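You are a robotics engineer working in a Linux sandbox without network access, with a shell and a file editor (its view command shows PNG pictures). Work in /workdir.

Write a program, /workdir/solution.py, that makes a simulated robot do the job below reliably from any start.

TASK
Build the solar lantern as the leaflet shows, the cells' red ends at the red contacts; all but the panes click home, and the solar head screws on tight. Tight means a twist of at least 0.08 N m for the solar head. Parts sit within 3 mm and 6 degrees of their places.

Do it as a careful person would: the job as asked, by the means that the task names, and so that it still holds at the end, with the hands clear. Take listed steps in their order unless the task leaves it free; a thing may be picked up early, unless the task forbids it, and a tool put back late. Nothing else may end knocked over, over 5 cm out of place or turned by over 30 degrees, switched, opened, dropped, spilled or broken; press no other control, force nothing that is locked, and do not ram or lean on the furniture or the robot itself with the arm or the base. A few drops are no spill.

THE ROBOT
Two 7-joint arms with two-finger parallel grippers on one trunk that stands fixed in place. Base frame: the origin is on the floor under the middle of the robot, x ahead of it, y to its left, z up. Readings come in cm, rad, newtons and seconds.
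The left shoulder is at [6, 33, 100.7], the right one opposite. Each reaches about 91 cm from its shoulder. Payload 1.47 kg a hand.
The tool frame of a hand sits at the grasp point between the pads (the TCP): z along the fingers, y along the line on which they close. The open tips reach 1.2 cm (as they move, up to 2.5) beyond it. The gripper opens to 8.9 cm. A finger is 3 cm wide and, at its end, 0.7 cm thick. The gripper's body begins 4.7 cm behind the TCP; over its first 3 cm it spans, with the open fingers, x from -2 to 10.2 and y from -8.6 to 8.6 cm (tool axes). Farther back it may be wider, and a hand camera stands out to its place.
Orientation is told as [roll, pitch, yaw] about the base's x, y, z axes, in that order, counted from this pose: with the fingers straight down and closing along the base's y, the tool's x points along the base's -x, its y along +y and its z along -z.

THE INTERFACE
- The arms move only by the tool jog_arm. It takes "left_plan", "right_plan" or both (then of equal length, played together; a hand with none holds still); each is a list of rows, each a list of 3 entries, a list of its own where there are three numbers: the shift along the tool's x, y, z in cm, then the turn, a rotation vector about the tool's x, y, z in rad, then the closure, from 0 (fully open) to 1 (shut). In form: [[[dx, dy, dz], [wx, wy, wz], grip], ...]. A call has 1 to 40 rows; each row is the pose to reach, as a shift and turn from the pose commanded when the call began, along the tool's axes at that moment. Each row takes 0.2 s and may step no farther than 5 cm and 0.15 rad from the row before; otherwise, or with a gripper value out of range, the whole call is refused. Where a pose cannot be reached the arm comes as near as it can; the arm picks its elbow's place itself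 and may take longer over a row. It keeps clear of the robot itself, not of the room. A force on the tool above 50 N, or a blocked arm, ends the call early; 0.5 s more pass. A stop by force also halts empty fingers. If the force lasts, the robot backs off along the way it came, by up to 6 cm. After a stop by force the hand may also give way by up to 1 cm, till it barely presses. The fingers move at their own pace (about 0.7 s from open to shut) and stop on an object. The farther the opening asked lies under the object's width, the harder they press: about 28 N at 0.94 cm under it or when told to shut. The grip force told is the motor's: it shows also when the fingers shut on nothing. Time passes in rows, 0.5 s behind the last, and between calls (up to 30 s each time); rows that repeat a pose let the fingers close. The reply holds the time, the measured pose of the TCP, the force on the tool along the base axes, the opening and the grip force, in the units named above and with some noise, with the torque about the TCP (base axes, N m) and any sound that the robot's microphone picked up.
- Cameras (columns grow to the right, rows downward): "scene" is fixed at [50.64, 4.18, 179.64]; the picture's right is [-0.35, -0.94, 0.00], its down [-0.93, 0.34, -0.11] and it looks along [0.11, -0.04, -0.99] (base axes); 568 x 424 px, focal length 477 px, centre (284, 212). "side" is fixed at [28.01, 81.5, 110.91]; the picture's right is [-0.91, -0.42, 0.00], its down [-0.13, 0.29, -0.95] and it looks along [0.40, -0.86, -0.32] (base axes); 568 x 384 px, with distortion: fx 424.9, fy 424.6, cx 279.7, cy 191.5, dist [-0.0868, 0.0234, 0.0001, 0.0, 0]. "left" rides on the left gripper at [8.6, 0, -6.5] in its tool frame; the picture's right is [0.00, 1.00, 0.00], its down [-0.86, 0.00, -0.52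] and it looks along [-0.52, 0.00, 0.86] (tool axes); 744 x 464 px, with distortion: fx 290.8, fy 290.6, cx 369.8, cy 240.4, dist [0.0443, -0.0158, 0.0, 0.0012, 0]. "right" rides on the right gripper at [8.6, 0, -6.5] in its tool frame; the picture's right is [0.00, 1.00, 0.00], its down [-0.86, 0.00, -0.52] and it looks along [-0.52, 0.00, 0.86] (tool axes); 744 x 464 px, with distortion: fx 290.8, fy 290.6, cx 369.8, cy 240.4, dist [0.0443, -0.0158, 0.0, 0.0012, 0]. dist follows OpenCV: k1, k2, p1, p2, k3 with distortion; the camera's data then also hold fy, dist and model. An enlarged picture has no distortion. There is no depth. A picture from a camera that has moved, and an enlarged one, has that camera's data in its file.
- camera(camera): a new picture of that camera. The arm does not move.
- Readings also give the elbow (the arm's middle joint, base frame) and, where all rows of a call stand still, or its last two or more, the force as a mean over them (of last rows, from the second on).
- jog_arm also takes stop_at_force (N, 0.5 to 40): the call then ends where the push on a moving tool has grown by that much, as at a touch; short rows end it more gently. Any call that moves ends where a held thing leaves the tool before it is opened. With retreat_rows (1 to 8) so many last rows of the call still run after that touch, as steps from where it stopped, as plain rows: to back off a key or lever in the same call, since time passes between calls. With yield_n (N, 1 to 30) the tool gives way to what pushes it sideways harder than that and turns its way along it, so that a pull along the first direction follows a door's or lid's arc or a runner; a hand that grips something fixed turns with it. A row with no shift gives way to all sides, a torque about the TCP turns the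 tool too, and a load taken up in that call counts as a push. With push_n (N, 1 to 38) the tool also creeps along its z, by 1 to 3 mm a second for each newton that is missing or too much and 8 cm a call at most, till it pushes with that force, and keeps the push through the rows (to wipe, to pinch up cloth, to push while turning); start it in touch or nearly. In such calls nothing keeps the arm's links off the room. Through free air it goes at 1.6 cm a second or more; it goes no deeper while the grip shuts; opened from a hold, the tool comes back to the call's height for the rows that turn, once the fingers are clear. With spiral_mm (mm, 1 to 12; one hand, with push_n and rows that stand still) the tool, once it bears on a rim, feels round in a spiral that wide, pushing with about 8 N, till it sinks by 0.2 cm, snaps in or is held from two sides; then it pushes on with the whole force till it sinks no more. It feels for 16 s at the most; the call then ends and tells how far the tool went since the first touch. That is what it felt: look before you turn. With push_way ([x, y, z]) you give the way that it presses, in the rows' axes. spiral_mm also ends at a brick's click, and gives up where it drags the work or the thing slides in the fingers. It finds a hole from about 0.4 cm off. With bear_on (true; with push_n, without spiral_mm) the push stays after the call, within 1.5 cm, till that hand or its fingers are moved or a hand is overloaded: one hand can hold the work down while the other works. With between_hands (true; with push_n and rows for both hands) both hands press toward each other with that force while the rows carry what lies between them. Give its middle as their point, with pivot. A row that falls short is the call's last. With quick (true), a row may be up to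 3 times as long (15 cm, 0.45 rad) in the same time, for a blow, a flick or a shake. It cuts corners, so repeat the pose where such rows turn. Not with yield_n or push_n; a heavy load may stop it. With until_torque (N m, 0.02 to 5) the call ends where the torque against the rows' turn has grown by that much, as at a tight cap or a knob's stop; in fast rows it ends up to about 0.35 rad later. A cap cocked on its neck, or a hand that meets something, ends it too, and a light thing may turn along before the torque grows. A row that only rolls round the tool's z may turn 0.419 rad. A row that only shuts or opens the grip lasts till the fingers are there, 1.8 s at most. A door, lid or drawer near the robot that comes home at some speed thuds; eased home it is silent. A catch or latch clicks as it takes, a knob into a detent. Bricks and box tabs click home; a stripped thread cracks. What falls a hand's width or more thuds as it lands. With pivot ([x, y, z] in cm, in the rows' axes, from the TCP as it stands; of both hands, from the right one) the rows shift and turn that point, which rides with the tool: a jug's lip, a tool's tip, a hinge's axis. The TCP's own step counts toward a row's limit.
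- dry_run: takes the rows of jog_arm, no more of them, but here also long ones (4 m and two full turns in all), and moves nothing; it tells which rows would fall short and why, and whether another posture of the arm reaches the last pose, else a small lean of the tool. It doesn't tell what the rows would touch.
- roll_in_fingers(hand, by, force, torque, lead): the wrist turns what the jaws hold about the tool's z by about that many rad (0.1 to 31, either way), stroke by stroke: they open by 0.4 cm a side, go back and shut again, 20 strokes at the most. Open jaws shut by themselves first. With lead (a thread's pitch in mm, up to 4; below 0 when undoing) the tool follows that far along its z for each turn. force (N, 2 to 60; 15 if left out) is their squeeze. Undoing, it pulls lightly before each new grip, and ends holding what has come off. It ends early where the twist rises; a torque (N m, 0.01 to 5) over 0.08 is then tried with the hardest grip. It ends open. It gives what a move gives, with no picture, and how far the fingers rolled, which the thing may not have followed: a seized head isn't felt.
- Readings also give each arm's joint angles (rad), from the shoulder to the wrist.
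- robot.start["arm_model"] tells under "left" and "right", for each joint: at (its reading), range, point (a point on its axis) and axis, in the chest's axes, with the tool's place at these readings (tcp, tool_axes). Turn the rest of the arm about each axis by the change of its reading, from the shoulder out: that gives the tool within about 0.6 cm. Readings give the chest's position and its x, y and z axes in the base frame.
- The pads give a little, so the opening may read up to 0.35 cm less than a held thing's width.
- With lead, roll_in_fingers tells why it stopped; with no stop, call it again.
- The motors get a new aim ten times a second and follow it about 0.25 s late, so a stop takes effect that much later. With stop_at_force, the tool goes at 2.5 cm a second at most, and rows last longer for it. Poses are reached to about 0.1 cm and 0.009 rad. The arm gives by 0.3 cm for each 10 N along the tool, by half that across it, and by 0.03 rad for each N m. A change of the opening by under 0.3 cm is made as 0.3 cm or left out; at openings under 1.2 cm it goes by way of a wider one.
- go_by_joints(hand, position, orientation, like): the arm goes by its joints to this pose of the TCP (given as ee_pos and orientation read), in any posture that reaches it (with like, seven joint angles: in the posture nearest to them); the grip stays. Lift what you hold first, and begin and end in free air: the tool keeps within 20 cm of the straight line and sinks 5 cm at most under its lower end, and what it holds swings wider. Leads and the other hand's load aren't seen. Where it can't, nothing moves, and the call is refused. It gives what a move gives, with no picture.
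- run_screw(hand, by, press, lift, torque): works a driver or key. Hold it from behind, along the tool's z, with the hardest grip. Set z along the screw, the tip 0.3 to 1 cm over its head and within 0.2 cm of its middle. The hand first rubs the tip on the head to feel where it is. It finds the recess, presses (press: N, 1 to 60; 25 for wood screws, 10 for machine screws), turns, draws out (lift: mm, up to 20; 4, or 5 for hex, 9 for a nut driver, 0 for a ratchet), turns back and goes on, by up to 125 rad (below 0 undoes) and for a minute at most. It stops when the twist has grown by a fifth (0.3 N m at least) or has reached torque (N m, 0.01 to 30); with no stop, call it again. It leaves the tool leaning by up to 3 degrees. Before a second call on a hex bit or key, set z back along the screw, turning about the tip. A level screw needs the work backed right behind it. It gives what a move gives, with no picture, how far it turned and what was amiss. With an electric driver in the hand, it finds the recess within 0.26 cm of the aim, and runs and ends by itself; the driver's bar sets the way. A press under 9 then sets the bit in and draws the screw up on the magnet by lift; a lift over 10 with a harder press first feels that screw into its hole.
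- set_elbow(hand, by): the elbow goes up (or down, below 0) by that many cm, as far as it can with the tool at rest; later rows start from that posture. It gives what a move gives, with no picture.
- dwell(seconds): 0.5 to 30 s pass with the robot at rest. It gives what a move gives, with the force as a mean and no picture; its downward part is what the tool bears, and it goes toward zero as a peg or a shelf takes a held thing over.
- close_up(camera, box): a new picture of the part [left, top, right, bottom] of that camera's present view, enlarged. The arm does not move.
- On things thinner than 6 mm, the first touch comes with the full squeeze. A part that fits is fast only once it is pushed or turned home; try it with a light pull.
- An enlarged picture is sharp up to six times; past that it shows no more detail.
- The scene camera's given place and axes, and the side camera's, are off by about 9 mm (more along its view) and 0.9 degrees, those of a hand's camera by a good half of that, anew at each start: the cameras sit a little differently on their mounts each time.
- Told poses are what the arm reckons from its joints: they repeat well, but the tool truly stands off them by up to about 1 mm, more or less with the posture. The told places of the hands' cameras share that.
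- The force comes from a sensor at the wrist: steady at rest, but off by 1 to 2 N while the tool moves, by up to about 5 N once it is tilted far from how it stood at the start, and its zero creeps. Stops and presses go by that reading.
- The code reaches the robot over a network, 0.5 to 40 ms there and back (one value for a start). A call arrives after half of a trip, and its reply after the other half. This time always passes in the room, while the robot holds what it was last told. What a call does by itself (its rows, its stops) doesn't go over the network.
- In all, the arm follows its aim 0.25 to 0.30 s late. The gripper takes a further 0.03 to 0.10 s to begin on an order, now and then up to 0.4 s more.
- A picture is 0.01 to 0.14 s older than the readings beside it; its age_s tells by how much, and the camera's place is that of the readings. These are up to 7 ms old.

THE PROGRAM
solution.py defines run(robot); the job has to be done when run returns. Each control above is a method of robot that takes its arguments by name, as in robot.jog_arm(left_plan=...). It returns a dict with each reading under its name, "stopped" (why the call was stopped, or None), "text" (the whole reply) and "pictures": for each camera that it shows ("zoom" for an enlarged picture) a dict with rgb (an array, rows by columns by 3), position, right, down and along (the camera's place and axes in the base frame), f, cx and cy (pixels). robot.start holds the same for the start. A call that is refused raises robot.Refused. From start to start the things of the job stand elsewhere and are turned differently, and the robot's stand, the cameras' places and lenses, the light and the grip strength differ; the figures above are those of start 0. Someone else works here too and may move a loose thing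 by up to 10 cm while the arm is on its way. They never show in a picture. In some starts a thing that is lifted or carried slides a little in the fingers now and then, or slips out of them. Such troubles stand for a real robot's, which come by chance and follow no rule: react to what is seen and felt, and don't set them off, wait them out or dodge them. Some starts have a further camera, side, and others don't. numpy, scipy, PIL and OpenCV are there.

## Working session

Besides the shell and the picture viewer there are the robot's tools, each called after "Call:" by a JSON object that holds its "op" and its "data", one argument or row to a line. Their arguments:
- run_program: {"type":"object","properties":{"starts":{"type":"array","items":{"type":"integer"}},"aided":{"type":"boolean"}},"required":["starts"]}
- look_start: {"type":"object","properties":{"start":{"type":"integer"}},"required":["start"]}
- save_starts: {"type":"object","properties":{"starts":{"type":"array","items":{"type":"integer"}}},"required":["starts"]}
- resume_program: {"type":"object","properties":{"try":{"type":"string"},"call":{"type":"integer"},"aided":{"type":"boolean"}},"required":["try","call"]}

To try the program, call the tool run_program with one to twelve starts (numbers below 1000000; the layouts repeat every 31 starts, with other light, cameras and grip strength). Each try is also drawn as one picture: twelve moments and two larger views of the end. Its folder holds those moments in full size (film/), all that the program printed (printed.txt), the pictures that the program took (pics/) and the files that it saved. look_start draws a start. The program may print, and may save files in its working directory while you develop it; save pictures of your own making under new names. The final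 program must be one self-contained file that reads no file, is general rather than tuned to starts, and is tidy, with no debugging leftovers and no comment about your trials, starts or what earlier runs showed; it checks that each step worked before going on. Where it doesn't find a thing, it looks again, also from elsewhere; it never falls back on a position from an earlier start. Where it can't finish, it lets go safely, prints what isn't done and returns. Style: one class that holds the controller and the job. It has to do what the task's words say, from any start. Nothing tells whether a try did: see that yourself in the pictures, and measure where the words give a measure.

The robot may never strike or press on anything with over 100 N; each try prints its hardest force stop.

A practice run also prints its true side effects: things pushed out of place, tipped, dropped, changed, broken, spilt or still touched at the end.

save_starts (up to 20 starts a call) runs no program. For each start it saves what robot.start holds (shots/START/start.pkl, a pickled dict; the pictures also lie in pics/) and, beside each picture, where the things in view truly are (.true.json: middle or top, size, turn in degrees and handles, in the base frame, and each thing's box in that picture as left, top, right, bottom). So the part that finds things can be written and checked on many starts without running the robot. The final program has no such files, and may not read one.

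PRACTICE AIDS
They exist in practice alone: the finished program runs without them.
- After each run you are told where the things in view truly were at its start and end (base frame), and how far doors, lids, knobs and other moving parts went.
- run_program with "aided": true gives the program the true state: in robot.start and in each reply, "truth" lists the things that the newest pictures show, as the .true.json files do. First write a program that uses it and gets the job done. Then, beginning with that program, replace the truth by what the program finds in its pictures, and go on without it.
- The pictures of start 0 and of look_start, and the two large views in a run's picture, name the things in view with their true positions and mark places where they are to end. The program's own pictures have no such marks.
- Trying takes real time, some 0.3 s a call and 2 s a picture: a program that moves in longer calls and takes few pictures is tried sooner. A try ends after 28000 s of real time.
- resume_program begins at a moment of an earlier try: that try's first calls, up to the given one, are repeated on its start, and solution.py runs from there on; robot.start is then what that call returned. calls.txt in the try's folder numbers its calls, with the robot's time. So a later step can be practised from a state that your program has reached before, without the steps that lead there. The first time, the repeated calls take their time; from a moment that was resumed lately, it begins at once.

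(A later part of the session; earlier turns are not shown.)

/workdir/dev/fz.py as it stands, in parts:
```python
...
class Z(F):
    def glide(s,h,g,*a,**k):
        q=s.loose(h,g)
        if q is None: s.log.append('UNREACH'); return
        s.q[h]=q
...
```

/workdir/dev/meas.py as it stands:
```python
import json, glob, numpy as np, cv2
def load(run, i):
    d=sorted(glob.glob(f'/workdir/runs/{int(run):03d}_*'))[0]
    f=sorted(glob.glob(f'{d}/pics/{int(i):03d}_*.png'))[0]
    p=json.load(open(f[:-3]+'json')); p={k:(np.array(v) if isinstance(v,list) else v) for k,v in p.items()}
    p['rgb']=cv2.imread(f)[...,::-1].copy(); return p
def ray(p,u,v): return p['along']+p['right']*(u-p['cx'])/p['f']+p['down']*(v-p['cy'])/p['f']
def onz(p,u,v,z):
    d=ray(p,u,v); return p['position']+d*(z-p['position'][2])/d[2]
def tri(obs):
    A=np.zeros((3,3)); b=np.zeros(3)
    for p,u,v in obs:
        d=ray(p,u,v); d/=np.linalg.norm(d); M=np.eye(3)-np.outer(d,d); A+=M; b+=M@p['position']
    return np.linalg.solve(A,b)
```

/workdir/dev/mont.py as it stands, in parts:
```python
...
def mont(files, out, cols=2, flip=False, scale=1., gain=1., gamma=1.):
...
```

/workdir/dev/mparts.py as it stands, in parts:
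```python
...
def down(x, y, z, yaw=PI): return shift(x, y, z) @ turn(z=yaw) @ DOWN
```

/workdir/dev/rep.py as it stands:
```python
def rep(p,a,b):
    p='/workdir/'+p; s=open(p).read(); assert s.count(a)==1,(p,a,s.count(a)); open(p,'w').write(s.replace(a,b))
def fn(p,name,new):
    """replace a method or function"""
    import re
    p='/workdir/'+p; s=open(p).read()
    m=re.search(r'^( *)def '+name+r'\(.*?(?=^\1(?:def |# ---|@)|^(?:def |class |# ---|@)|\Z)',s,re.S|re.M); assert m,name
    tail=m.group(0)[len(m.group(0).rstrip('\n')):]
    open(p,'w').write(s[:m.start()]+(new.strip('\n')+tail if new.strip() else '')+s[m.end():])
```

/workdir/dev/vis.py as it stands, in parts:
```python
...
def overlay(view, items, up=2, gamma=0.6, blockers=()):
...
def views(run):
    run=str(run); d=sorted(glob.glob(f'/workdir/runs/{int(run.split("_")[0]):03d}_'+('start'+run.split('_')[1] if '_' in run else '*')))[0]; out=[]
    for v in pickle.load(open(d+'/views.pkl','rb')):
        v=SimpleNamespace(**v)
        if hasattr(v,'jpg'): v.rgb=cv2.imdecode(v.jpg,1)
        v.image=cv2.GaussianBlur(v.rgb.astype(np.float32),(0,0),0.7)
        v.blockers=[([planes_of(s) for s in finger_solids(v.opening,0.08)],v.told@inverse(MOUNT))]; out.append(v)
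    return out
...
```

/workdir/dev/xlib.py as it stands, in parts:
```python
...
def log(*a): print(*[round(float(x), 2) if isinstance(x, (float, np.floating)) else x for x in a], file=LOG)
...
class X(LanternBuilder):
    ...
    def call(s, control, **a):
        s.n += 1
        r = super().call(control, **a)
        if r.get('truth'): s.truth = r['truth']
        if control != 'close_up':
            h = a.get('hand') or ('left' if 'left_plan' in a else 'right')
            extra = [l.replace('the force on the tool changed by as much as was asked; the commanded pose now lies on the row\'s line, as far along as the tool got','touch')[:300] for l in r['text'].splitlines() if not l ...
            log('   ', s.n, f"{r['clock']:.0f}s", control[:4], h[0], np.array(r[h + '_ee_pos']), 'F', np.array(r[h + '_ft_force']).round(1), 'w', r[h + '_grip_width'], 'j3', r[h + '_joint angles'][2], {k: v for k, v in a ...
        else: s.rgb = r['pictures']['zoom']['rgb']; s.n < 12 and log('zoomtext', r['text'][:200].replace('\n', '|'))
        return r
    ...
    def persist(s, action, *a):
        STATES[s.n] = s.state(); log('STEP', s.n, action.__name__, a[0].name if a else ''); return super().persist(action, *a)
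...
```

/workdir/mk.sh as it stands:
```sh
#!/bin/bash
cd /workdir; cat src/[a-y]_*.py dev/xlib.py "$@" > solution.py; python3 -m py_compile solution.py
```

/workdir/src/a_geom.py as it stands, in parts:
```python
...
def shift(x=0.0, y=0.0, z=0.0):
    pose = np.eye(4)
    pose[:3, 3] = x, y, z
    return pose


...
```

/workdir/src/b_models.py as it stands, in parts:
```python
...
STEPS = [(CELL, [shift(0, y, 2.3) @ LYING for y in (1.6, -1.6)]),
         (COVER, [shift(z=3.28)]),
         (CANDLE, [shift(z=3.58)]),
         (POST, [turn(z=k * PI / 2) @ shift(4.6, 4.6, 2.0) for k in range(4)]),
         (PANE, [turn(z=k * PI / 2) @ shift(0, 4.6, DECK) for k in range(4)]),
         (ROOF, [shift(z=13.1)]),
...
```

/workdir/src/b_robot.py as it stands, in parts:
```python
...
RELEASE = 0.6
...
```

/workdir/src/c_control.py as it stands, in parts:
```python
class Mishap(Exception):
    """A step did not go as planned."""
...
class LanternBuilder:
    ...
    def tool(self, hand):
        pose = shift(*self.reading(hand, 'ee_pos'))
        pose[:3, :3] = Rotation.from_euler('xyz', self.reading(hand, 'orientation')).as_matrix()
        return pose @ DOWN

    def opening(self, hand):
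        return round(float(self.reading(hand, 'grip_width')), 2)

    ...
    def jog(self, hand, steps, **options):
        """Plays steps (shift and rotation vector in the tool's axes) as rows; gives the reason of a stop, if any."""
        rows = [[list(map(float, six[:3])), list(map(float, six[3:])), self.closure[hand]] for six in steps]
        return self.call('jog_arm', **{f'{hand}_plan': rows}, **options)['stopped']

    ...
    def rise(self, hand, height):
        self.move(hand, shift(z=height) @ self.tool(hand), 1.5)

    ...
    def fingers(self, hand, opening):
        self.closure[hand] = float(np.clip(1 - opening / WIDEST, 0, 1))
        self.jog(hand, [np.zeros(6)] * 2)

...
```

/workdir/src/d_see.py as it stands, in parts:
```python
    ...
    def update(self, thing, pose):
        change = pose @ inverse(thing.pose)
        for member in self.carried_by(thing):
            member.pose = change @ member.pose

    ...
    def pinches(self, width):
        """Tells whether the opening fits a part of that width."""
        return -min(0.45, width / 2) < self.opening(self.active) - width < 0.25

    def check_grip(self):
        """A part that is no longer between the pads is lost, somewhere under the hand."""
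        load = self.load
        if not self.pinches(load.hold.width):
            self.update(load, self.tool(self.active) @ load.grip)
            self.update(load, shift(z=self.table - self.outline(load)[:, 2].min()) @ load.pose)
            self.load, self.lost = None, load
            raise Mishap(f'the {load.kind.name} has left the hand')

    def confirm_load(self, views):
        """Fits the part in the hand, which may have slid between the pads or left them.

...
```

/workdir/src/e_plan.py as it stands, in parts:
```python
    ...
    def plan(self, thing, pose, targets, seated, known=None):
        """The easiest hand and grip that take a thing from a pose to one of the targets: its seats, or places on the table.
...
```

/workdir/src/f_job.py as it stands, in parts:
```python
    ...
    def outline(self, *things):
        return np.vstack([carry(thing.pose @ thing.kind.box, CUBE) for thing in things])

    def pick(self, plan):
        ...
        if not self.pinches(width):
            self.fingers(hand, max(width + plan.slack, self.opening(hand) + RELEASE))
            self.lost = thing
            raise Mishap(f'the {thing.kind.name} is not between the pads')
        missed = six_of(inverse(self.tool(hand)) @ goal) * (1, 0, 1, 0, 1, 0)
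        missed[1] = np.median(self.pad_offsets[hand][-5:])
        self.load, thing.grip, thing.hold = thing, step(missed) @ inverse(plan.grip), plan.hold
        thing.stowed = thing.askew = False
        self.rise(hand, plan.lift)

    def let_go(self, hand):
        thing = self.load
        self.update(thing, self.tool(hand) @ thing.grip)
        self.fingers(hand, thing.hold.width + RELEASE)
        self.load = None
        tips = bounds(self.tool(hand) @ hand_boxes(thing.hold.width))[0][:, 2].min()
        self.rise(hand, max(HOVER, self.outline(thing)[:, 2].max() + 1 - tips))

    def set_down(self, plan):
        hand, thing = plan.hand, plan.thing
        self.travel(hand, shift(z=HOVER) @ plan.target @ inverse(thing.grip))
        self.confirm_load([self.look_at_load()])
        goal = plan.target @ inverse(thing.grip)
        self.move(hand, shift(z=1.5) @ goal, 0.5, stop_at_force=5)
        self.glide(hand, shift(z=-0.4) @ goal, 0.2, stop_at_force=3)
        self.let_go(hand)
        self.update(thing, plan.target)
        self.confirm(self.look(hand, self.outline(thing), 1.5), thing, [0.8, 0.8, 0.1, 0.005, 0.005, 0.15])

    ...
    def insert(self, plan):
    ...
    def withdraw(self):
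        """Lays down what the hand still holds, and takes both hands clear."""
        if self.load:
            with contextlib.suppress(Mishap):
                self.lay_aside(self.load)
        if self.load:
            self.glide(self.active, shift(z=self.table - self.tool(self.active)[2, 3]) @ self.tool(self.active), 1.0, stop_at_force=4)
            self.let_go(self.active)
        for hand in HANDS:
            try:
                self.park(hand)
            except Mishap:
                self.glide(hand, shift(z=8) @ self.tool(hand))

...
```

```bash
cd /workdir; cat dev/vis.py; python3 - <<'E'
import sys; sys.path.insert(0,'dev')
from vis import *
V=views('33_144')
print([(i,v.tag) for i,v in enumerate(V)][:30])
ids=[i for i,v in enumerate(V) if v.tag in('c58','c66','c70','c72')]
import mont
mont.mont([overlay(V[i],[],gamma=.7) for i in ids],'/workdir/view/m.png',2)
E
```

```text
import sys, glob, json, pickle
sys.path.insert(0,'/workdir/dev')
import os
for f in sorted(glob.glob('/workdir/src/[ab]_*.py')): exec(compile(open(f).read(), f, 'exec'))
from meas import load
np.set_printoptions(precision=3,suppress=True,linewidth=180)
def mkview(p, fix=np.eye(4)):
    T=np.eye(4); U,_,V=np.linalg.svd(np.c_[p['right'],p['down'],p['along']]); T[:3,:3]=U@V; T[:3,3]=p['position']
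    return SimpleNamespace(told=T,pose=T@fix,focal=p['f'],centre=np.array([p['cx'],p['cy']]),rgb=p['rgb'],image=cv2.GaussianBlur(p['rgb'].astype(np.float32),(0,0),0.7),blockers=[])
def overlay(view, items, up=2, gamma=0.6, blockers=()):
    im=np.clip(255*(view.rgb[...,::-1]/255.)**gamma,0,255).astype(np.uint8)
    im=cv2.resize(im,None,fx=up,fy=up,interpolation=cv2.INTER_CUBIC)
    for model,pose in items:
        e=seen_edges(view,model,pose,[*blockers,*view.blockers])
        if not len(e): continue
        err,merit,_,_=edge_errors(view,e,pose,0.02)
        for (u,v),m in zip(project(view,carry(pose,e[:,:3]))[0],merit):
            cv2.circle(im,(int(((u+.5)*up-.5)*16),int(((v+.5)*up-.5)*16)),14 if up>1 else 8,(0,255,0) if m>0.3 else (0,0,255),-1,cv2.LINE_AA,4)
    return im
def ptri(obs):
    """obs: (view, pose, u, v) -> point in model axes"""
    A=np.zeros((3,3)); b=np.zeros(3)
    for v,T,x,y in obs:
        C=inverse(T)@v.pose; d=C[:3,:3]@np.r_[(np.array([x,y])-v.centre)/v.focal,1]; d/=np.linalg.norm(d); M=np.eye(3)-np.outer(d,d); A+=M; b+=M@C[:3,3]
    return np.linalg.solve(A,b)
def pplane(v,T,x,y,axis,val):
    C=inverse(T)@v.pose; d=C[:3,:3]@np.r_[(np.array([x,y])-v.centre)/v.focal,1]
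    return C[:3,3]+d*(val-C[axis,3])/d[axis]
def score(M,views,poses,tol):
    s=0
    for v,T in zip(views,poses):
        e=seen_edges(v,M,T,v.blockers)
        if len(e): s+=(edge_errors(v,e,T,tol)[1]-0.25).sum()
    return s
def dims(make,par,views,poses,names=None,steps=(0.06,0.03,0.015),refit=None):
    for st in steps:
        for n in names or par:
            c={}
            def f(k):
                if k not in c:
                    try: c[k]=score(make(**{**par,n:par[n]+k*st}),views,poses,max(st,0.015))
                    except Exception as e: c[k]=-1e9
                return c[k]
            k=0
            for it in range(5):
                b=max((k,k-1,k+1),key=f)
                if b==k: break
                k=b
            par[n]=round(par[n]+k*st,3)
        M=make(**par)
        if refit is not None: poses[:]=[fine_fit([v],M,T,T,refit)[0] for v,T in zip(views,poses)]
        print(par)
    return par
_a=0.5434
MOUNT=np.eye(4); MOUNT[:3,:3]=np.array([[0,1,0],[-np.cos(_a),0,-np.sin(_a)],[-np.sin(_a),0,np.cos(_a)]]).T; MOUNT[:3,3]=8.64,0,-6.5
def undist(p):
    if 'dist' not in p: return p
    K=np.array([[p['f'],0,p['cx']],[0,p['fy'],p['cy']],[0,0,1]]); K2=K.copy(); K2[1,1]=p['f']
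    q=dict(p); q['rgb']=cv2.undistort(p['rgb'],K,np.array(p['dist']),None,K2); return q
FIX8={'right':step([0.4631,0.0354,-0.2959,0.0026,0.0012,-0.0028]),'left':step([0.1685,-0.1362,0.8025,-0.0014,0.0063,0.002])}
def views(run):
    run=str(run); d=sorted(glob.glob(f'/workdir/runs/{int(run.split("_")[0]):03d}_'+('start'+run.split('_')[1] if '_' in run else '*')))[0]; out=[]
    for v in pickle.load(open(d+'/views.pkl','rb')):
        v=SimpleNamespace(**v)
        if hasattr(v,'jpg'): v.rgb=cv2.imdecode(v.jpg,1)
        v.image=cv2.GaussianBlur(v.rgb.astype(np.float32),(0,0),0.7)
        v.blockers=[([planes_of(s) for s in finger_solids(v.opening,0.08)],v.told@inverse(MOUNT))]; out.append(v)
    return out
def true(v,name): return [shift(*t['centre'][:2], t['foot_top_z'][0]) @ turn(z=np.radians(t['yaw'])) for t in v.truth if t['name'] == name]
import mont
def prep(v, table=74.):
    m=np.ones(v.image.shape[:2],np.uint8); tool=v.told@inverse(MOUNT)
    for s in finger_solids(v.opening,0.2): cv2.fillConvexPoly(m,cv2.convexHull(project(v,carry(tool,s))[0].round().astype(np.int32)),0)
    v.open=m>0; v.colours=colour_layers(v,table); return v
[(0, 'c3'), (1, 'c5'), (2, 'c8'), (3, 'c10'), (4, 'c12'), (5, 'c14'), (6, 'c16'), (7, 'c18'), (8, 'c21'), (9, 'c23'), (10, 'c25'), (11, 'c27'), (12, 'c29'), (13, 'c40'), (14, 'c48'), (15, 'c53'), (16, 'c58'), (17, 'c66'), (18, 'c70'), (19, 'c72'), (20, 'c74'), (21, 'c78'), (22, 'c80'), (23, 'c83'), (24, 'c86'), (25, 'c88'), (26, 'c90'), (27, 'c92'), (28, 'c94'), (29, 'c96')]
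```

View /workdir/view/m.png

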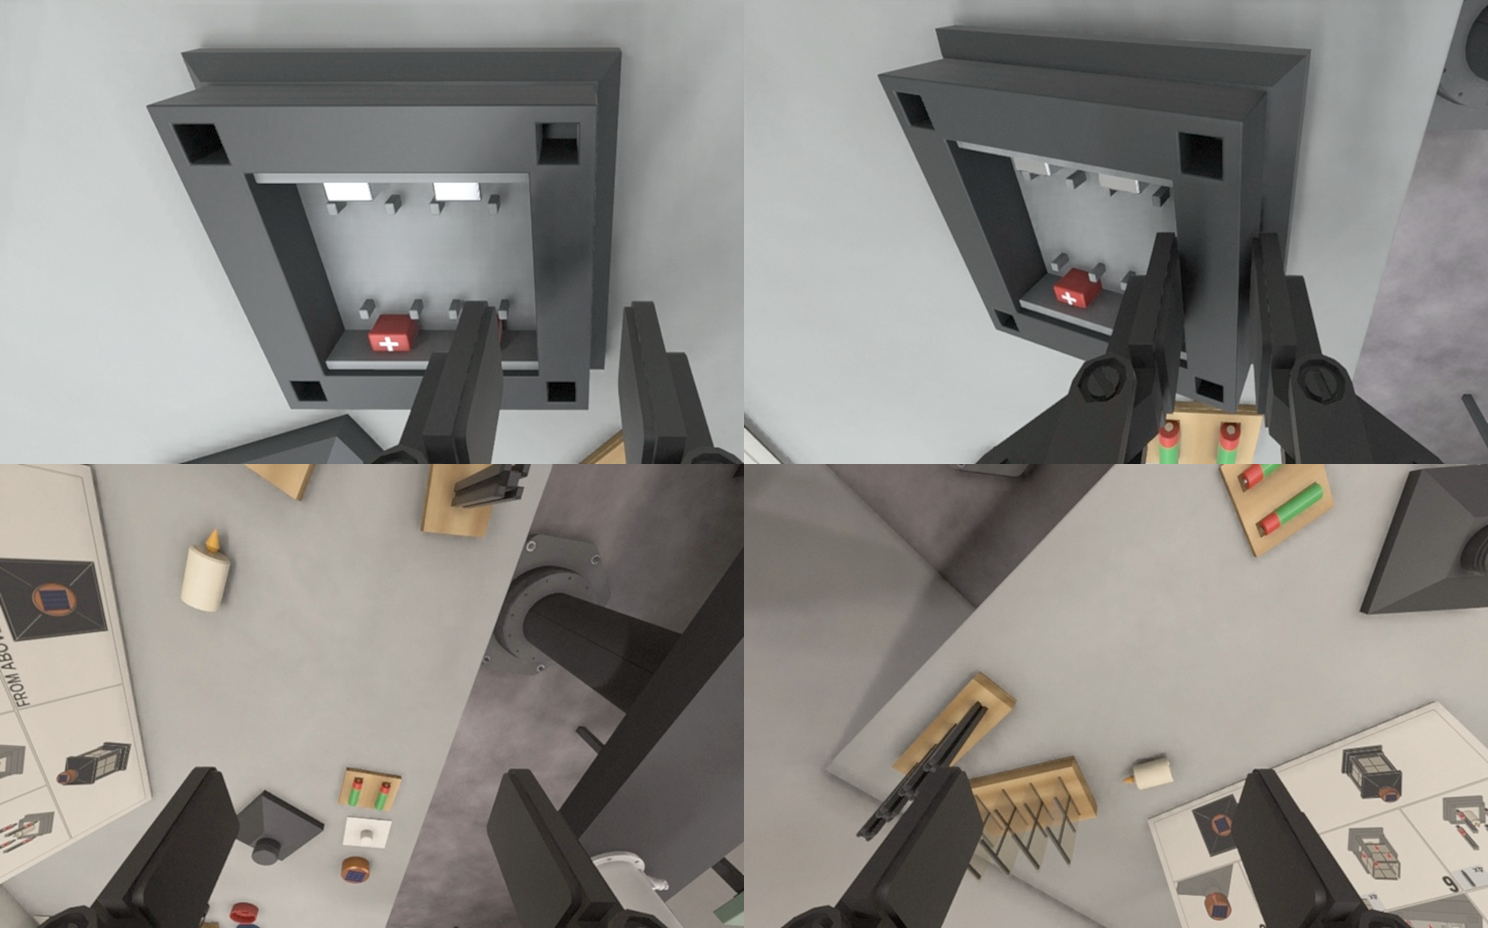

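```bash
cd /workdir; grep -h -A3 "held thing left" runs/03[0-3]_start*/log.txt | grep -v "fit \|MISHAP\|^--" | cut -c1-150; echo; grep -l "has left the hand" runs/0*/log.txt; cat dev/res.py; cat dev/inject2.py dev/j1.py | head -60
```

```text
    62 166s go_b r [58.82 -9.79 85.95] F [-0.3 -0.1 -0.4] w 0.0 j3 0.0  ['stopped (right hand): the held thing left the tool; the commanded pose is no
    63 167s jog_ r [58.82 -9.83 88.96] F [-0.1 -0.3  0.1] w 0.0 j3 0.0  
  seek base [58.91 -5.16 73.59]
    65 170s go_b r [ 59.52 -10.31 100.23] F [-0.2  0.3  0.7] w 0.0 j3 -0.01  
    438 949s go_b l [60.5   1.76 97.08] F [-2.1 -4.6 -0.6] w 0.0 j3 0.03  ['heard: thud', 'stopped (left hand): the held thing left the tool; the comm
    439 950s jog_ l [ 60.84   2.52 100.16] F [ 0.8 -0.5  0.2] w 0.0 j3 0.03  ['heard: thud']
  seek solar head [60.77  2.6  73.91]
    441 953s go_b l [ 56.76  -0.74 100.67] F [ 0.8 -0.5  0.4] w 0.0 j3 0.02  
    251 484s jog_ r [ 68.76 -31.2   88.27] F [-0.3  0.1 -0.9] w 0.0 j3 -0.01  ['stopped in row 4 (right hand): the held thing left the tool; the comma
    252 485s jog_ r [ 68.74 -31.19  91.29] F [-0.1  0.5 -0.9] w 0.0 j3 -0.01  
  seek pane [ 68.62 -31.26  74.01]
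    254 488s go_b r [ 66.88 -36.19 100.77] F [-0.1  0.6 -0.6] w 0.0 j3 -0.04  
    241 467s jog_ r [ 62.47 -23.78  88.17] F [-0.1 -0.2 -0.5] w 0.0 j3 0.01  ['stopped in row 4 (right hand): the held thing left the tool; the comman
    242 468s jog_ r [ 62.45 -23.8   91.22] F [-0.2 -0.3 -0.1] w 0.0 j3 0.01  
  seek pane [ 62.38 -23.7   73.92]
    244 471s go_b r [ 61.36 -28.88 100.65] F [-0.5 -0.1 -0.6] w 0.0 j3 -0.05  
    269 527s jog_ r [ 60.02 -25.78  88.24] F [-0.2 -0.4  0.3] w 0.0 j3 0.01  ['stopped in row 4 (right hand): the held thing left the tool; the comman
    270 529s jog_ r [ 60.01 -25.78  91.25] F [-0.1 -0.3  0.1] w 0.0 j3 0.01  
  seek pane [ 59.95 -25.79  74.03]
    272 532s go_b r [ 58.79 -30.89 100.78] F [-0.2 -0.5  0.1] w 0.0 j3 -0.06  
    291 538s jog_ r [ 69.23 -26.94  88.21] F [0.  0.1 0.5] w 0.0 j3 -0.0  ['stopped in row 4 (right hand): the held thing left the tool; the commanded
    292 539s jog_ r [ 69.24 -26.92  91.14] F [0.  0.1 0.5] w 0.0 j3 -0.0  
  seek pane [ 69.25 -26.9   73.93]
    294 542s go_b r [ 67.91 -31.85 100.7 ] F [0.2 0.  0.6] w 0.0 j3 -0.03  

runs/033_start144/log.txt
def go_on(s, upto=None):
    for kind, seats in STEPS:
        for _ in range(len(seats) - sum(t.kind is kind for t in s.lantern())): s.persist(s.fit_part, kind, seats)
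        if kind is upto: break
    s.withdraw(); print('done')
ATTEMPTS = 4
_convey = X.convey
def convey(s, hand, goal):
    key = s.load and (s.load.kind.name, sum(t.kind is s.load.kind for t in s.lantern()))
    if s.holds(hand) and key in s.drops:
        s.drops.remove(key); u = s.rng.uniform(0.25, 1); up, over, angles = s.route(hand, goal)
        if u > 0.1: s.move(hand, shift(*(up - s.tool(hand))[:3, 3] * min(1, (u - .1) / .2)) @ s.tool(hand))
        if u > 0.3:
            q = s.reading(hand, 'joint angles'); q = q + (angles - q) * (u - .3) / .7; s.swing(hand, s.arm(hand, q)[0], q)
        s.fingers(hand, s.load.hold.width + 1); s.fingers(hand, 0)
        log('  MISHAP INJECT', key, round(u, 2), s.tool(hand)[:3, 3], 'call', s.n)
        raise Mishap('dropped')
    return _convey(s, hand, goal)
X.convey = convey
_insert = X.insert
def insert(s, plan):
    if plan.thing.kind in DRY:
        s.travel(plan.hand, shift(z=plan.thing.kind.lead) @ plan.target @ inverse(plan.thing.grip))
        s.confirm_load([s.look_at_load()]); log('  MISHAP none: recovered', plan.thing.kind.name)
        s.lay_aside(plan.thing)
    else: _insert(s, plan)
X.insert = insert
def job(s):
    s.rng = np.random.default_rng(int(abs(s.robot.start['left_ee_pos'][0]) * 1000) + SEED)
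    s.drops = []
    s.persist(s.survey); s.persist(s.feel_table); s.persist(s.prepare_site)
    s.drops = [(k, int(s.rng.integers(n))) for k, n in DROPS]
    for kind, seats in STEPS:
        for seat in seats[:1 if kind in DRY else 4]:
            try: s.persist(s.fit_part, kind, seats)
            except Mishap as m:
                print('FAILED', kind.name, m); log('  MISHAP FAILED'); s.lost = None; s.dump()
                if s.load: s.withdraw()
                if kind in (POST, ROOF): return
                break
    s.withdraw()
SEED=1; DRY=(CELL,COVER,CANDLE); DROPS=[('cell',1),('battery cover',1),('candle',1),('post',4),('pane',4),('roof',1),('solar head',1)]
```

```bash
cd /workdir; cat dev/rep.py; python3 - <<'E'
import sys; sys.path.insert(0,'dev')
from rep import *
fn('src/d_see.py','check_grip','''    def check_grip(self):
        """A part that no longer sits between the pads is lost, somewhere under the hand; if it still hangs there, it is put down."""
        load = self.load
        if not self.pinches(load.hold.width):
            self.update(load, self.tool(self.active) @ load.grip)
            if self.opening(self.active) > 0.1:
                self.put_down()
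            self.update(load, shift(z=self.table - self.outline(load)[:, 2].min()) @ load.pose)
            self.load, self.lost = None, load
            raise Mishap(f'the {load.kind.name} has slipped in the hand')
''')
rep('src/f_job.py','''        self.rise(hand, plan.lift)

''','''        self.rise(hand, plan.lift)
        self.check_grip()

''')
rep('src/f_job.py','''        self.fingers(hand, thing.hold.width + RELEASE)
        self.load = None
''','''        self.fingers(hand, max(thing.hold.width, self.opening(hand)) + RELEASE)
        self.load = None
''')
rep('src/f_job.py','''    def set_down(self, plan):''','''    def put_down(self):
        """Lowers the part straight down till it bears, and lets go of it."""
        hand = self.active
        self.glide(hand, shift(z=self.table + 1 - self.tool(hand)[2, 3]) @ self.tool(hand), 0.5, stop_at_force=6)
        self.let_go(hand)

    def set_down(self, plan):''')
rep('src/f_job.py','''            self.glide(self.active, shift(z=self.table - self.tool(self.active)[2, 3]) @ self.tool(self.active), 1.0, stop_at_force=4)
            self.let_go(self.active)
''','''            self.put_down()
''')
E
cat > dev/j2.py <<'E'
def job(s):
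    s.persist(s.survey); s.persist(s.feel_table); s.persist(s.prepare_site); s.persist(s.fit_part, *STEPS[0]); s.withdraw()
E
sed -i "s/'w', r\[h + '_grip_width'\],/'w', r[h + '_grip_width'], 'g', r[h + '_grasp_force'],/" dev/xlib.py; ./mk.sh dev/j2.py
```

```text
def rep(p,a,b):
    p='/workdir/'+p; s=open(p).read(); assert s.count(a)==1,(p,a,s.count(a)); open(p,'w').write(s.replace(a,b))
def fn(p,name,new):
    """replace a method or function"""
    import re
    p='/workdir/'+p; s=open(p).read()
    m=re.search(r'^( *)def '+name+r'\(.*?(?=^\1(?:def |# ---|@)|^(?:def |class |# ---|@)|\Z)',s,re.S|re.M); assert m,name
    tail=m.group(0)[len(m.group(0).rstrip('\n')):]
    open(p,'w').write(s[:m.start()]+(new.strip('\n')+tail if new.strip() else '')+s[m.end():])
```

Call:
{"op": "run_program", "data": {
  "starts": [144]
}}

```text
start 144: the program ran to its end; ended at 187 s after 96 calls; force stops 0; side effects: none; picture: runs/034_start144/film.png
truly, at the start (base frame, cm): lantern base middle [71.2, 7.9, 75.8], turned 123.0 degrees; lantern pane middle [70.1, -22.5, 79.6], turned -23.0 degrees; lantern pane middle [68.4, -26.5, 79.6], turned -23.0 degrees; lantern pane middle [66.7, -30.6, 79.6], turned -23.0 degrees; lantern pane middle [65.0, -34.6, 79.6], turned -23.0 degrees; rechargeable cell middle [52.8, 17.5, 75.2], turned -94.0 degrees; rechargeable cell middle [56.9, 17.2, 75.2], turned -94.0 degrees; battery cover middle [52.3, -3.3, 74.9], turned 154.0 degrees; electric candle middle [74.4, -11.4, 75.7], turned -109.0 degrees; corner post middle [52.3, -20.2, 80.6], turned -87.0 degrees; corner post middle [52.5, -25.0, 80.6], turned -87.0 degrees; corner post middle [52.8, -29.8, 80.6], turned -87.0 degrees; corner post middle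 [53.1, -34.6, 80.6], turned -87.0 degrees; lantern roof middle [69.5, 28.2, 77.0], turned -126.0 degrees; solar head middle [54.5, 38.0, 75.1], turned -98.0 degrees; cell rest middle [54.8, 17.3, 74.4], turned -94.0 degrees
truly, at the end (base frame, cm): lantern base middle [58.2, -3.9, 75.8], turned 90.0 degrees; lantern pane middle [70.1, -22.5, 79.6], turned -23.0 degrees; lantern pane middle [68.4, -26.5, 79.6], turned -23.0 degrees; lantern pane middle [66.7, -30.6, 79.6], turned -23.0 degrees; lantern pane middle [65.0, -34.6, 79.6], turned -23.0 degrees; rechargeable cell middle [59.8, -3.9, 76.3], turned 90.0 degrees; rechargeable cell middle [56.8, 17.1, 75.2], turned -95.0 degrees; battery cover middle [53.8, 28.0, 74.9], turned -180.0 degrees; electric candle middle [74.4, -11.4, 75.7], turned -109.0 degrees; corner post middle [52.3, -20.2, 80.6], turned -87.0 degrees; corner post middle [52.5, -25.0, 80.6], turned -87.0 degrees; corner post middle [52.8, -29.8, 80.6], turned -87.0 degrees; corner post middle [53.1, -34.6, 80.6], turned -87.0 degrees; lantern roof middle [69.5, 28.2, 77.0], turned -126.0 degrees; solar head middle [54.5, 38.0, 75.1], turned -98.0 degrees; post holder middle [52.7, -27.4, 75.1], turned -87.0 degrees
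```

```bash
cd /workdir; grep -v "cand\|zoomtext" runs/034_start144/log.txt | sed -n '/PICK base/,/PICK cell/p' | cut -c1-220
```

```text
PICK base left call 57 [71.28  7.9  74.05] -> [58.   -4.   74.05] cost 1.14
    58 130s jog_ l [53.88 28.16 81.18] F [0.  0.1 0. ] w 3.16 g 0.1 j3 0.0  
    59 131s jog_ l [53.92 28.13 84.09] F [ 0.   0.  -0.3] w 3.16 g 0.0 j3 0.0  
    60 132s go_b l [67.31  5.38 83.98] F [ 0.2 -0.3 -0.1] w 3.16 g 0.0 j3 0.01  
    61 134s jog_ l [67.33  5.36 82.52] F [ 0.2 -0.1  0.3] w 3.16 g 0.0 j3 0.01 {'stop_at_force': 8} 
      fit base [17] [-0.1  -0.    0.06 -0.    0.   -0.  ] 0.92
    63 135s jog_ l [67.3   5.25 81.79] F [0.2 0.  0.4] w 3.16 g 0.0 j3 0.01  
    64 137s jog_ l [67.38  5.32 78.55] F [0.  0.1 0.4] w 3.16 g 0.1 j3 0.01 {'stop_at_force': 5} 
    65 138s jog_ l [67.36  5.32 78.54] F [ 0.3 -0.5  0.4] w 1.8 g 27.8 j3 0.01  
    66 140s jog_ l [67.31  5.29 82.57] F [-0.2 -0.2 -3.4] w 1.8 g 27.8 j3 0.02  
    67 141s jog_ l [67.37  5.27 86.07] F [ 0.2 -0.2 -3.2] w 1.8 g 28.0 j3 0.02  
    68 142s go_b l [53.23 -3.91 85.94] F [ 0.1  0.  -3.3] w 1.8 g 28.5 j3 0.03  
    69 144s jog_ l [53.32 -4.03 82.5 ] F [ 0.3 -0.1 -3.2] w 1.8 g 27.7 j3 0.03 {'stop_at_force': 8} 
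      fit base [18] [ 0.01  0.01  0.03  0.   -0.    0.  ] 0.89
      fit base [18] [ 0.01  0.01  0.03  0.   -0.    0.  ] 0.89
    71 147s jog_ l [53.32 -3.97 79.96] F [ 0.3  0.  -3.4] w 1.8 g 27.9 j3 0.04 {'stop_at_force': 5} 
    72 149s jog_ l [53.34 -3.98 78.55] F [-0.3 -0.3 -2.3] w 1.8 g 28.0 j3 0.04 {'stop_at_force': 3} ['stopped in row 10 (left hand): touch']
    73 151s jog_ l [53.35 -3.99 78.56] F [ 0.2 -0.1  0.2] w 2.36 g 0.0 j3 0.04  
    74 152s jog_ l [53.44 -4.   82.61] F [ 0.1  0.1 -0.1] w 2.36 g 0.0 j3 0.04  
      fit base [19] [-0.01 -0.03  0.01  0.   -0.   -0.  ] 0.93
STEP 75 fit_part cell
PICK cell left call 75 [53.05 17.53 75.25] -> [59.64 -4.01 76.36] cost 1.59
```

```bash
cd /workdir; cat > dev/j3.py <<'E'
_pick = X.pick
def pick(s, plan):
    if plan.thing is s.base and s.shallow:
        d = s.shallow.pop(0); plan.grip = shift(z=d) @ plan.grip; log('shallow', d)
    _pick(s, plan)
X.pick = pick
def job(s):
    s.shallow = [1.05]
    s.persist(s.survey); s.persist(s.feel_table); s.persist(s.prepare_site); s.persist(s.fit_part, *STEPS[0]); s.withdraw()
E
./mk.sh dev/j3.py
```

```text
(no output)
```

Call:
{"op": "run_program", "data": {
  "starts": [144,155]
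}}

```text
start 144: the program ran to its end; ended at 184 s after 92 calls; force stops 0; side effects: none; picture: runs/035_start144/film.png
truly, at the start (base frame, cm): lantern base middle [71.2, 7.9, 75.8], turned 123.0 degrees; lantern pane middle [70.1, -22.5, 79.6], turned -23.0 degrees; lantern pane middle [68.4, -26.5, 79.6], turned -23.0 degrees; lantern pane middle [66.7, -30.6, 79.6], turned -23.0 degrees; lantern pane middle [65.0, -34.6, 79.6], turned -23.0 degrees; rechargeable cell middle [52.8, 17.5, 75.2], turned -94.0 degrees; rechargeable cell middle [56.9, 17.2, 75.2], turned -94.0 degrees; battery cover middle [52.3, -3.3, 74.9], turned 154.0 degrees; electric candle middle [74.4, -11.4, 75.7], turned -109.0 degrees; corner post middle [52.3, -20.2, 80.6], turned -87.0 degrees; corner post middle [52.5, -25.0, 80.6], turned -87.0 degrees; corner post middle [52.8, -29.8, 80.6], turned -87.0 degrees; corner post middle [53.1, -34.6, 80.6], turned -87.0 degrees; lantern roof middle [69.5, 28.2, 77.0], turned -126.0 degrees; solar head middle [54.5, 38.0, 75.1], turned -98.0 degrees; cell rest middle [54.8, 17.3, 74.4], turned -94.0 degrees
truly, at the end (base frame, cm): lantern base middle [58.1, -3.9, 75.8], turned 90.0 degrees; lantern pane middle [70.1, -22.5, 79.6], turned -23.0 degrees; lantern pane middle [68.4, -26.5, 79.6], turned -23.0 degrees; lantern pane middle [66.7, -30.6, 79.6], turned -23.0 degrees; lantern pane middle [65.0, -34.6, 79.6], turned -23.0 degrees; rechargeable cell middle [59.7, -3.9, 76.3], turned 90.0 degrees; rechargeable cell middle [57.0, 17.1, 75.2], turned -94.0 degrees; battery cover middle [53.8, 28.0, 74.9], turned 180.0 degrees; electric candle middle [74.4, -11.4, 75.7], turned -109.0 degrees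; corner post middle [52.3, -20.2, 80.6], turned -87.0 degrees; corner post middle [52.5, -25.0, 80.6], turned -87.0 degrees; corner post middle [52.8, -29.8, 80.6], turned -87.0 degrees; corner post middle [53.1, -34.6, 80.6], turned -87.0 degrees; lantern roof middle [69.5, 28.2, 77.0], turned -126.0 degrees; solar head middle [54.5, 38.0, 75.1], turned -98.0 degrees; post holder middle [52.7, -27.4, 75.1], turned -87.0 degrees

start 155: the program ran to its end; ended at 196 s after 100 calls; force stops 0; side effects: none; picture: runs/035_start155/film.png
truly, at the start (base frame, cm): lantern base middle [79.0, -4.8, 75.8], turned 166.0 degrees; lantern pane middle [69.2, -22.8, 79.6], turned -2.0 degrees; lantern pane middle [69.0, -27.2, 79.6], turned -2.0 degrees; lantern pane middle [68.9, -31.6, 79.6], turned -2.0 degrees; lantern pane middle [68.7, -36.0, 79.6], turned -2.0 degrees; rechargeable cell middle [68.7, 20.9, 75.2], turned -86.0 degrees; rechargeable cell middle [72.9, 21.2, 75.2], turned -86.0 degrees; battery cover middle [64.4, 8.8, 74.9], turned -57.0 degrees; electric candle middle [80.0, -19.0, 75.7], turned 23.0 degrees; corner post middle [55.4, -11.8, 80.6], turned -88.0 degrees; corner post middle [55.6, -16.6, 80.6], turned -88.0 degrees; corner post middle [55.7, -21.4, 80.6], turned -88.0 degrees; corner post middle [55.9, -26.2, 80.6], turned -88.0 degrees; lantern roof middle [75.7, 34.8, 77.0], turned -89.0 degrees; solar head middle [58.3, 39.4, 75.1], turned 155.0 degrees; post holder middle [55.7, -19.0, 75.1], turned -88.0 degrees
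truly, at the end (base frame, cm): lantern base middle [59.2, -1.2, 75.8], turned -89.0 degrees; lantern pane middle [69.2, -22.8, 79.6], turned -2.0 degrees; lantern pane middle [69.0, -27.2, 79.6], turned -2.0 degrees; lantern pane middle [68.9, -31.6, 79.6], turned -2.0 degrees; lantern pane middle [68.7, -36.0, 79.6], turned -2.0 degrees; rechargeable cell middle [68.7, 20.9, 75.2], turned -86.0 degrees; rechargeable cell middle [60.8, -1.1, 76.3], turned -90.0 degrees; battery cover middle [59.0, 14.1, 74.9], turned -44.0 degrees; electric candle middle [80.0, -19.0, 75.7], turned 23.0 degrees; corner post middle [55.4, -11.8, 80.6], turned -88.0 degrees; corner post middle [55.6, -16.6, 80.6], turned -88.0 degrees; corner post middle [55.7, -21.4, 80.6], turned -88.0 degrees; corner post middle [55.9, -26.2, 80.6], turned -88.0 degrees; lantern roof middle [75.7, 34.8, 77.0], turned -89.0 degrees; solar head middle [58.3, 39.4, 75.1], turned 155.0 degrees; post holder middle [55.7, -19.0, 75.1], turned -88.0 degrees
```

```bash
cd /workdir; for s in 144 155; do grep -v "cand\|zoomtext" runs/035_start$s/log.txt | sed -n '/shallow/,/PICK cell/p' | cut -c1-220; done
```

```text
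shallow 1.05
PICK base left call 53 [71.27  7.9  74.04] -> [58.   -4.   74.04] cost 1.14
    54 124s jog_ l [54.02 28.02 81.17] F [ 0.  -0.1  0.2] w 3.16 g 0.0 j3 -0.01  
    55 124s jog_ l [54.09 27.97 84.13] F [ 0.  -0.2  0. ] w 3.16 g 0.0 j3 -0.01  
    56 127s go_b l [67.21  5.45 83.93] F [-0.1  0.3 -0.1] w 3.16 g 0.1 j3 0.02  
    57 129s jog_ l [67.36  5.26 83.67] F [ 0.  -0.1  0.3] w 3.16 g 0.0 j3 0.02 {'stop_at_force': 8} 
      fit base [16] [-0.11 -0.04  0.03 -0.    0.   -0.  ] 0.92
    59 130s jog_ l [67.37  5.38 82.72] F [ 0.  -0.1  0.2] w 3.16 g 0.0 j3 0.02  
    60 132s jog_ l [67.42  5.28 79.54] F [0.1 0.  0.1] w 3.16 g 0.2 j3 0.02 {'stop_at_force': 5} 
    61 134s jog_ l [67.4   5.25 79.56] F [-1.2  1.3  1.2] w 1.8 g 27.9 j3 0.02  
    62 135s jog_ l [67.4   5.2  83.58] F [ 0.3 -0.1 -3. ] w 1.8 g 27.7 j3 0.02  
    63 136s jog_ l [67.35  5.24 87.14] F [-0.1  0.2 -3.6] w 1.8 g 27.1 j3 0.02  
    64 138s go_b l [53.34 -4.03 87.05] F [-0.3 -0.1 -3.4] w 1.8 g 28.5 j3 0.03  
    65 141s jog_ l [53.21 -4.1  83.6 ] F [ 0.2  0.2 -3.2] w 1.8 g 27.6 j3 0.03 {'stop_at_force': 8} 
      fit base [17] [ 0.01  0.   -0.01 -0.   -0.    0.  ] 0.9
      fit base [17] [ 0.01  0.   -0.01 -0.   -0.    0.  ] 0.9
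    67 144s jog_ l [53.33 -4.   80.99] F [ 0.2  0.  -3.5] w 1.8 g 27.6 j3 0.04 {'stop_at_force': 5} 
    68 146s jog_ l [53.23 -4.08 79.56] F [ 0.3 -0.3 -2.5] w 1.8 g 27.9 j3 0.04 {'stop_at_force': 3} ['stopped in row 10 (left hand): touch']
    69 148s jog_ l [53.28 -4.08 79.61] F [0.1 0.  0. ] w 2.36 g 0.1 j3 0.04  
    70 149s jog_ l [53.32 -4.07 83.57] F [ 0.  -0.2 -0.2] w 2.36 g 0.1 j3 0.05  
      fit base [18] [-0.    0.01  0.04  0.   -0.   -0.  ] 0.93
STEP 71 fit_part cell
PICK cell left call 71 [52.98 17.55 75.24] -> [59.59 -4.01 76.37] cost 1.54
shallow 1.05
PICK base right call 57 [79.02 -4.84 73.95] -> [59.   -1.   73.95] cost 2.31
    58 134s jog_ r [ 37.02 -33.99 113.01] F [ 0.  -0.1  0.2] w 3.16 g 0.0 j3 0.0  
    59 135s jog_ l [58.98 14.08 83.93] F [-0.3  0.1 -0.4] w 2.75 g 0.1 j3 -0.02  
    60 137s go_b l [ 37.06  44.95 113.  ] F [-0.3  0.1 -0.4] w 2.75 g 0.0 j3 0.0  
    61 140s go_b r [77.85 -9.34 84.28] F [ 0.1 -0.1  0.1] w 3.16 g 0.1 j3 -0.03  
    62 141s jog_ r [77.84 -9.44 83.86] F [ 0.1 -0.1  0.2] w 3.16 g 0.1 j3 -0.03 {'stop_at_force': 8} 
      fit base [17] [-0.19  0.01  0.1   0.    0.    0.  ] 0.93
    64 142s jog_ r [77.91 -9.49 83.08] F [ 0.2  0.1 -0.5] w 3.16 g 0.1 j3 -0.03  
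    65 144s jog_ r [77.99 -9.39 79.96] F [ 0.3 -0.4 -0.2] w 3.16 g 0.0 j3 -0.04 {'stop_at_force': 5} 
    66 145s jog_ r [77.99 -9.41 79.96] F [ 0.3 -0.7 -0.4] w 1.8 g 27.6 j3 -0.04  
    67 147s jog_ r [77.97 -9.46 83.85] F [ 0.2 -0.1 -3.7] w 1.8 g 27.7 j3 -0.04  
    68 148s jog_ r [77.97 -9.41 87.51] F [ 0.2 -0.1 -3.6] w 1.8 g 27.4 j3 -0.04  
    69 151s go_b r [63.7  -1.06 87.33] F [-0.1  0.1 -2.9] w 1.8 g 27.8 j3 -0.01  
    70 153s jog_ r [63.77 -1.13 83.94] F [ 0.3  0.5 -2.9] w 1.8 g 27.5 j3 -0.01 {'stop_at_force': 8} 
      fit base [18] [ 0.    0.06  0.02 -0.   -0.    0.  ] 0.87
      fit base [18] [ 0.    0.06  0.02 -0.   -0.    0.  ] 0.87
    72 156s jog_ r [63.64 -1.14 81.32] F [ 0.2  0.2 -3. ] w 1.8 g 27.5 j3 0.01 {'stop_at_force': 5} 
    73 158s jog_ r [63.66 -1.1  79.96] F [-0.5 -0.2 -2.4] w 1.8 g 28.4 j3 0.02 {'stop_at_force': 3} ['stopped in row 11 (right hand): touch']
    74 159s jog_ r [63.56 -1.15 79.96] F [0.  0.1 0.4] w 2.35 g 0.1 j3 0.02  
    75 161s jog_ r [63.57 -1.19 83.96] F [0.1 0.5 0. ] w 2.35 g 0.0 j3 0.01  
      fit base [19] [ 0.06 -0.03  0.05  0.    0.    0.  ] 0.87
STEP 76 fit_part cell
PICK cell left call 76 [72.96 21.19 75.15] -> [60.57 -1.05 76.3 ] cost 1.56
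```

```bash
cd /workdir; cat > dev/j3.py <<'E'
_cg = X.check_grip
def check_grip(s):
    if s.load is s.base and s.loosen:
        w = s.loosen.pop(0)
        if w: s.fingers(s.active, w); s.jog(s.active, [np.zeros(6)] * 5); log('loosened', w)
    _cg(s)
X.check_grip = check_grip
def job(s):
    s.loosen = [2.12, 0, 2.12]
    s.persist(s.survey); s.persist(s.feel_table); s.persist(s.prepare_site); s.persist(s.fit_part, *STEPS[0]); s.withdraw()
E
./mk.sh dev/j3.py
```

```text
(no output)
```

Call:
{"op": "run_program", "data": {
  "starts": [144]
}}

```text
start 144: the program ran to its end; ended at 246 s after 125 calls; force stops 0; side effects: none; picture: runs/036_start144/film.png
truly, at the start (base frame, cm): lantern base middle [71.2, 7.9, 75.8], turned 123.0 degrees; lantern pane middle [70.1, -22.5, 79.6], turned -23.0 degrees; lantern pane middle [68.4, -26.5, 79.6], turned -23.0 degrees; lantern pane middle [66.7, -30.6, 79.6], turned -23.0 degrees; lantern pane middle [65.0, -34.6, 79.6], turned -23.0 degrees; rechargeable cell middle [52.8, 17.5, 75.2], turned -94.0 degrees; rechargeable cell middle [56.9, 17.2, 75.2], turned -94.0 degrees; battery cover middle [52.3, -3.3, 74.9], turned 154.0 degrees; electric candle middle [74.4, -11.4, 75.7], turned -109.0 degrees; corner post middle [52.3, -20.2, 80.6], turned -87.0 degrees; corner post middle [52.5, -25.0, 80.6], turned -87.0 degrees; corner post middle [52.8, -29.8, 80.6], turned -87.0 degrees; corner post middle [53.1, -34.6, 80.6], turned -87.0 degrees; lantern roof middle [69.5, 28.2, 77.0], turned -126.0 degrees; solar head middle [54.5, 38.0, 75.1], turned -98.0 degrees; cell rest middle [54.8, 17.3, 74.4], turned -94.0 degrees
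truly, at the end (base frame, cm): lantern base middle [57.4, -3.7, 75.8], turned 87.0 degrees; lantern pane middle [70.1, -22.5, 79.6], turned -23.0 degrees; lantern pane middle [68.4, -26.5, 79.6], turned -23.0 degrees; lantern pane middle [66.7, -30.6, 79.6], turned -23.0 degrees; lantern pane middle [65.0, -34.6, 79.6], turned -23.0 degrees; rechargeable cell middle [59.0, -3.8, 76.3], turned 86.0 degrees; rechargeable cell middle [57.0, 17.2, 75.2], turned -94.0 degrees; battery cover middle [53.8, 28.0, 74.9], turned -180.0 degrees; electric candle middle [74.4, -11.4, 75.7], turned -109.0 degrees; corner post middle [52.3, -20.2, 80.6], turned -87.0 degrees; corner post middle [52.5, -25.0, 80.6], turned -87.0 degrees; corner post middle [52.8, -29.8, 80.6], turned -87.0 degrees; corner post middle [53.1, -34.6, 80.6], turned -87.0 degrees; lantern roof middle [69.5, 28.2, 77.0], turned -126.0 degrees; solar head middle [54.5, 38.0, 75.1], turned -98.0 degrees; post holder middle [52.7, -27.4, 75.1], turned -87.0 degrees
```

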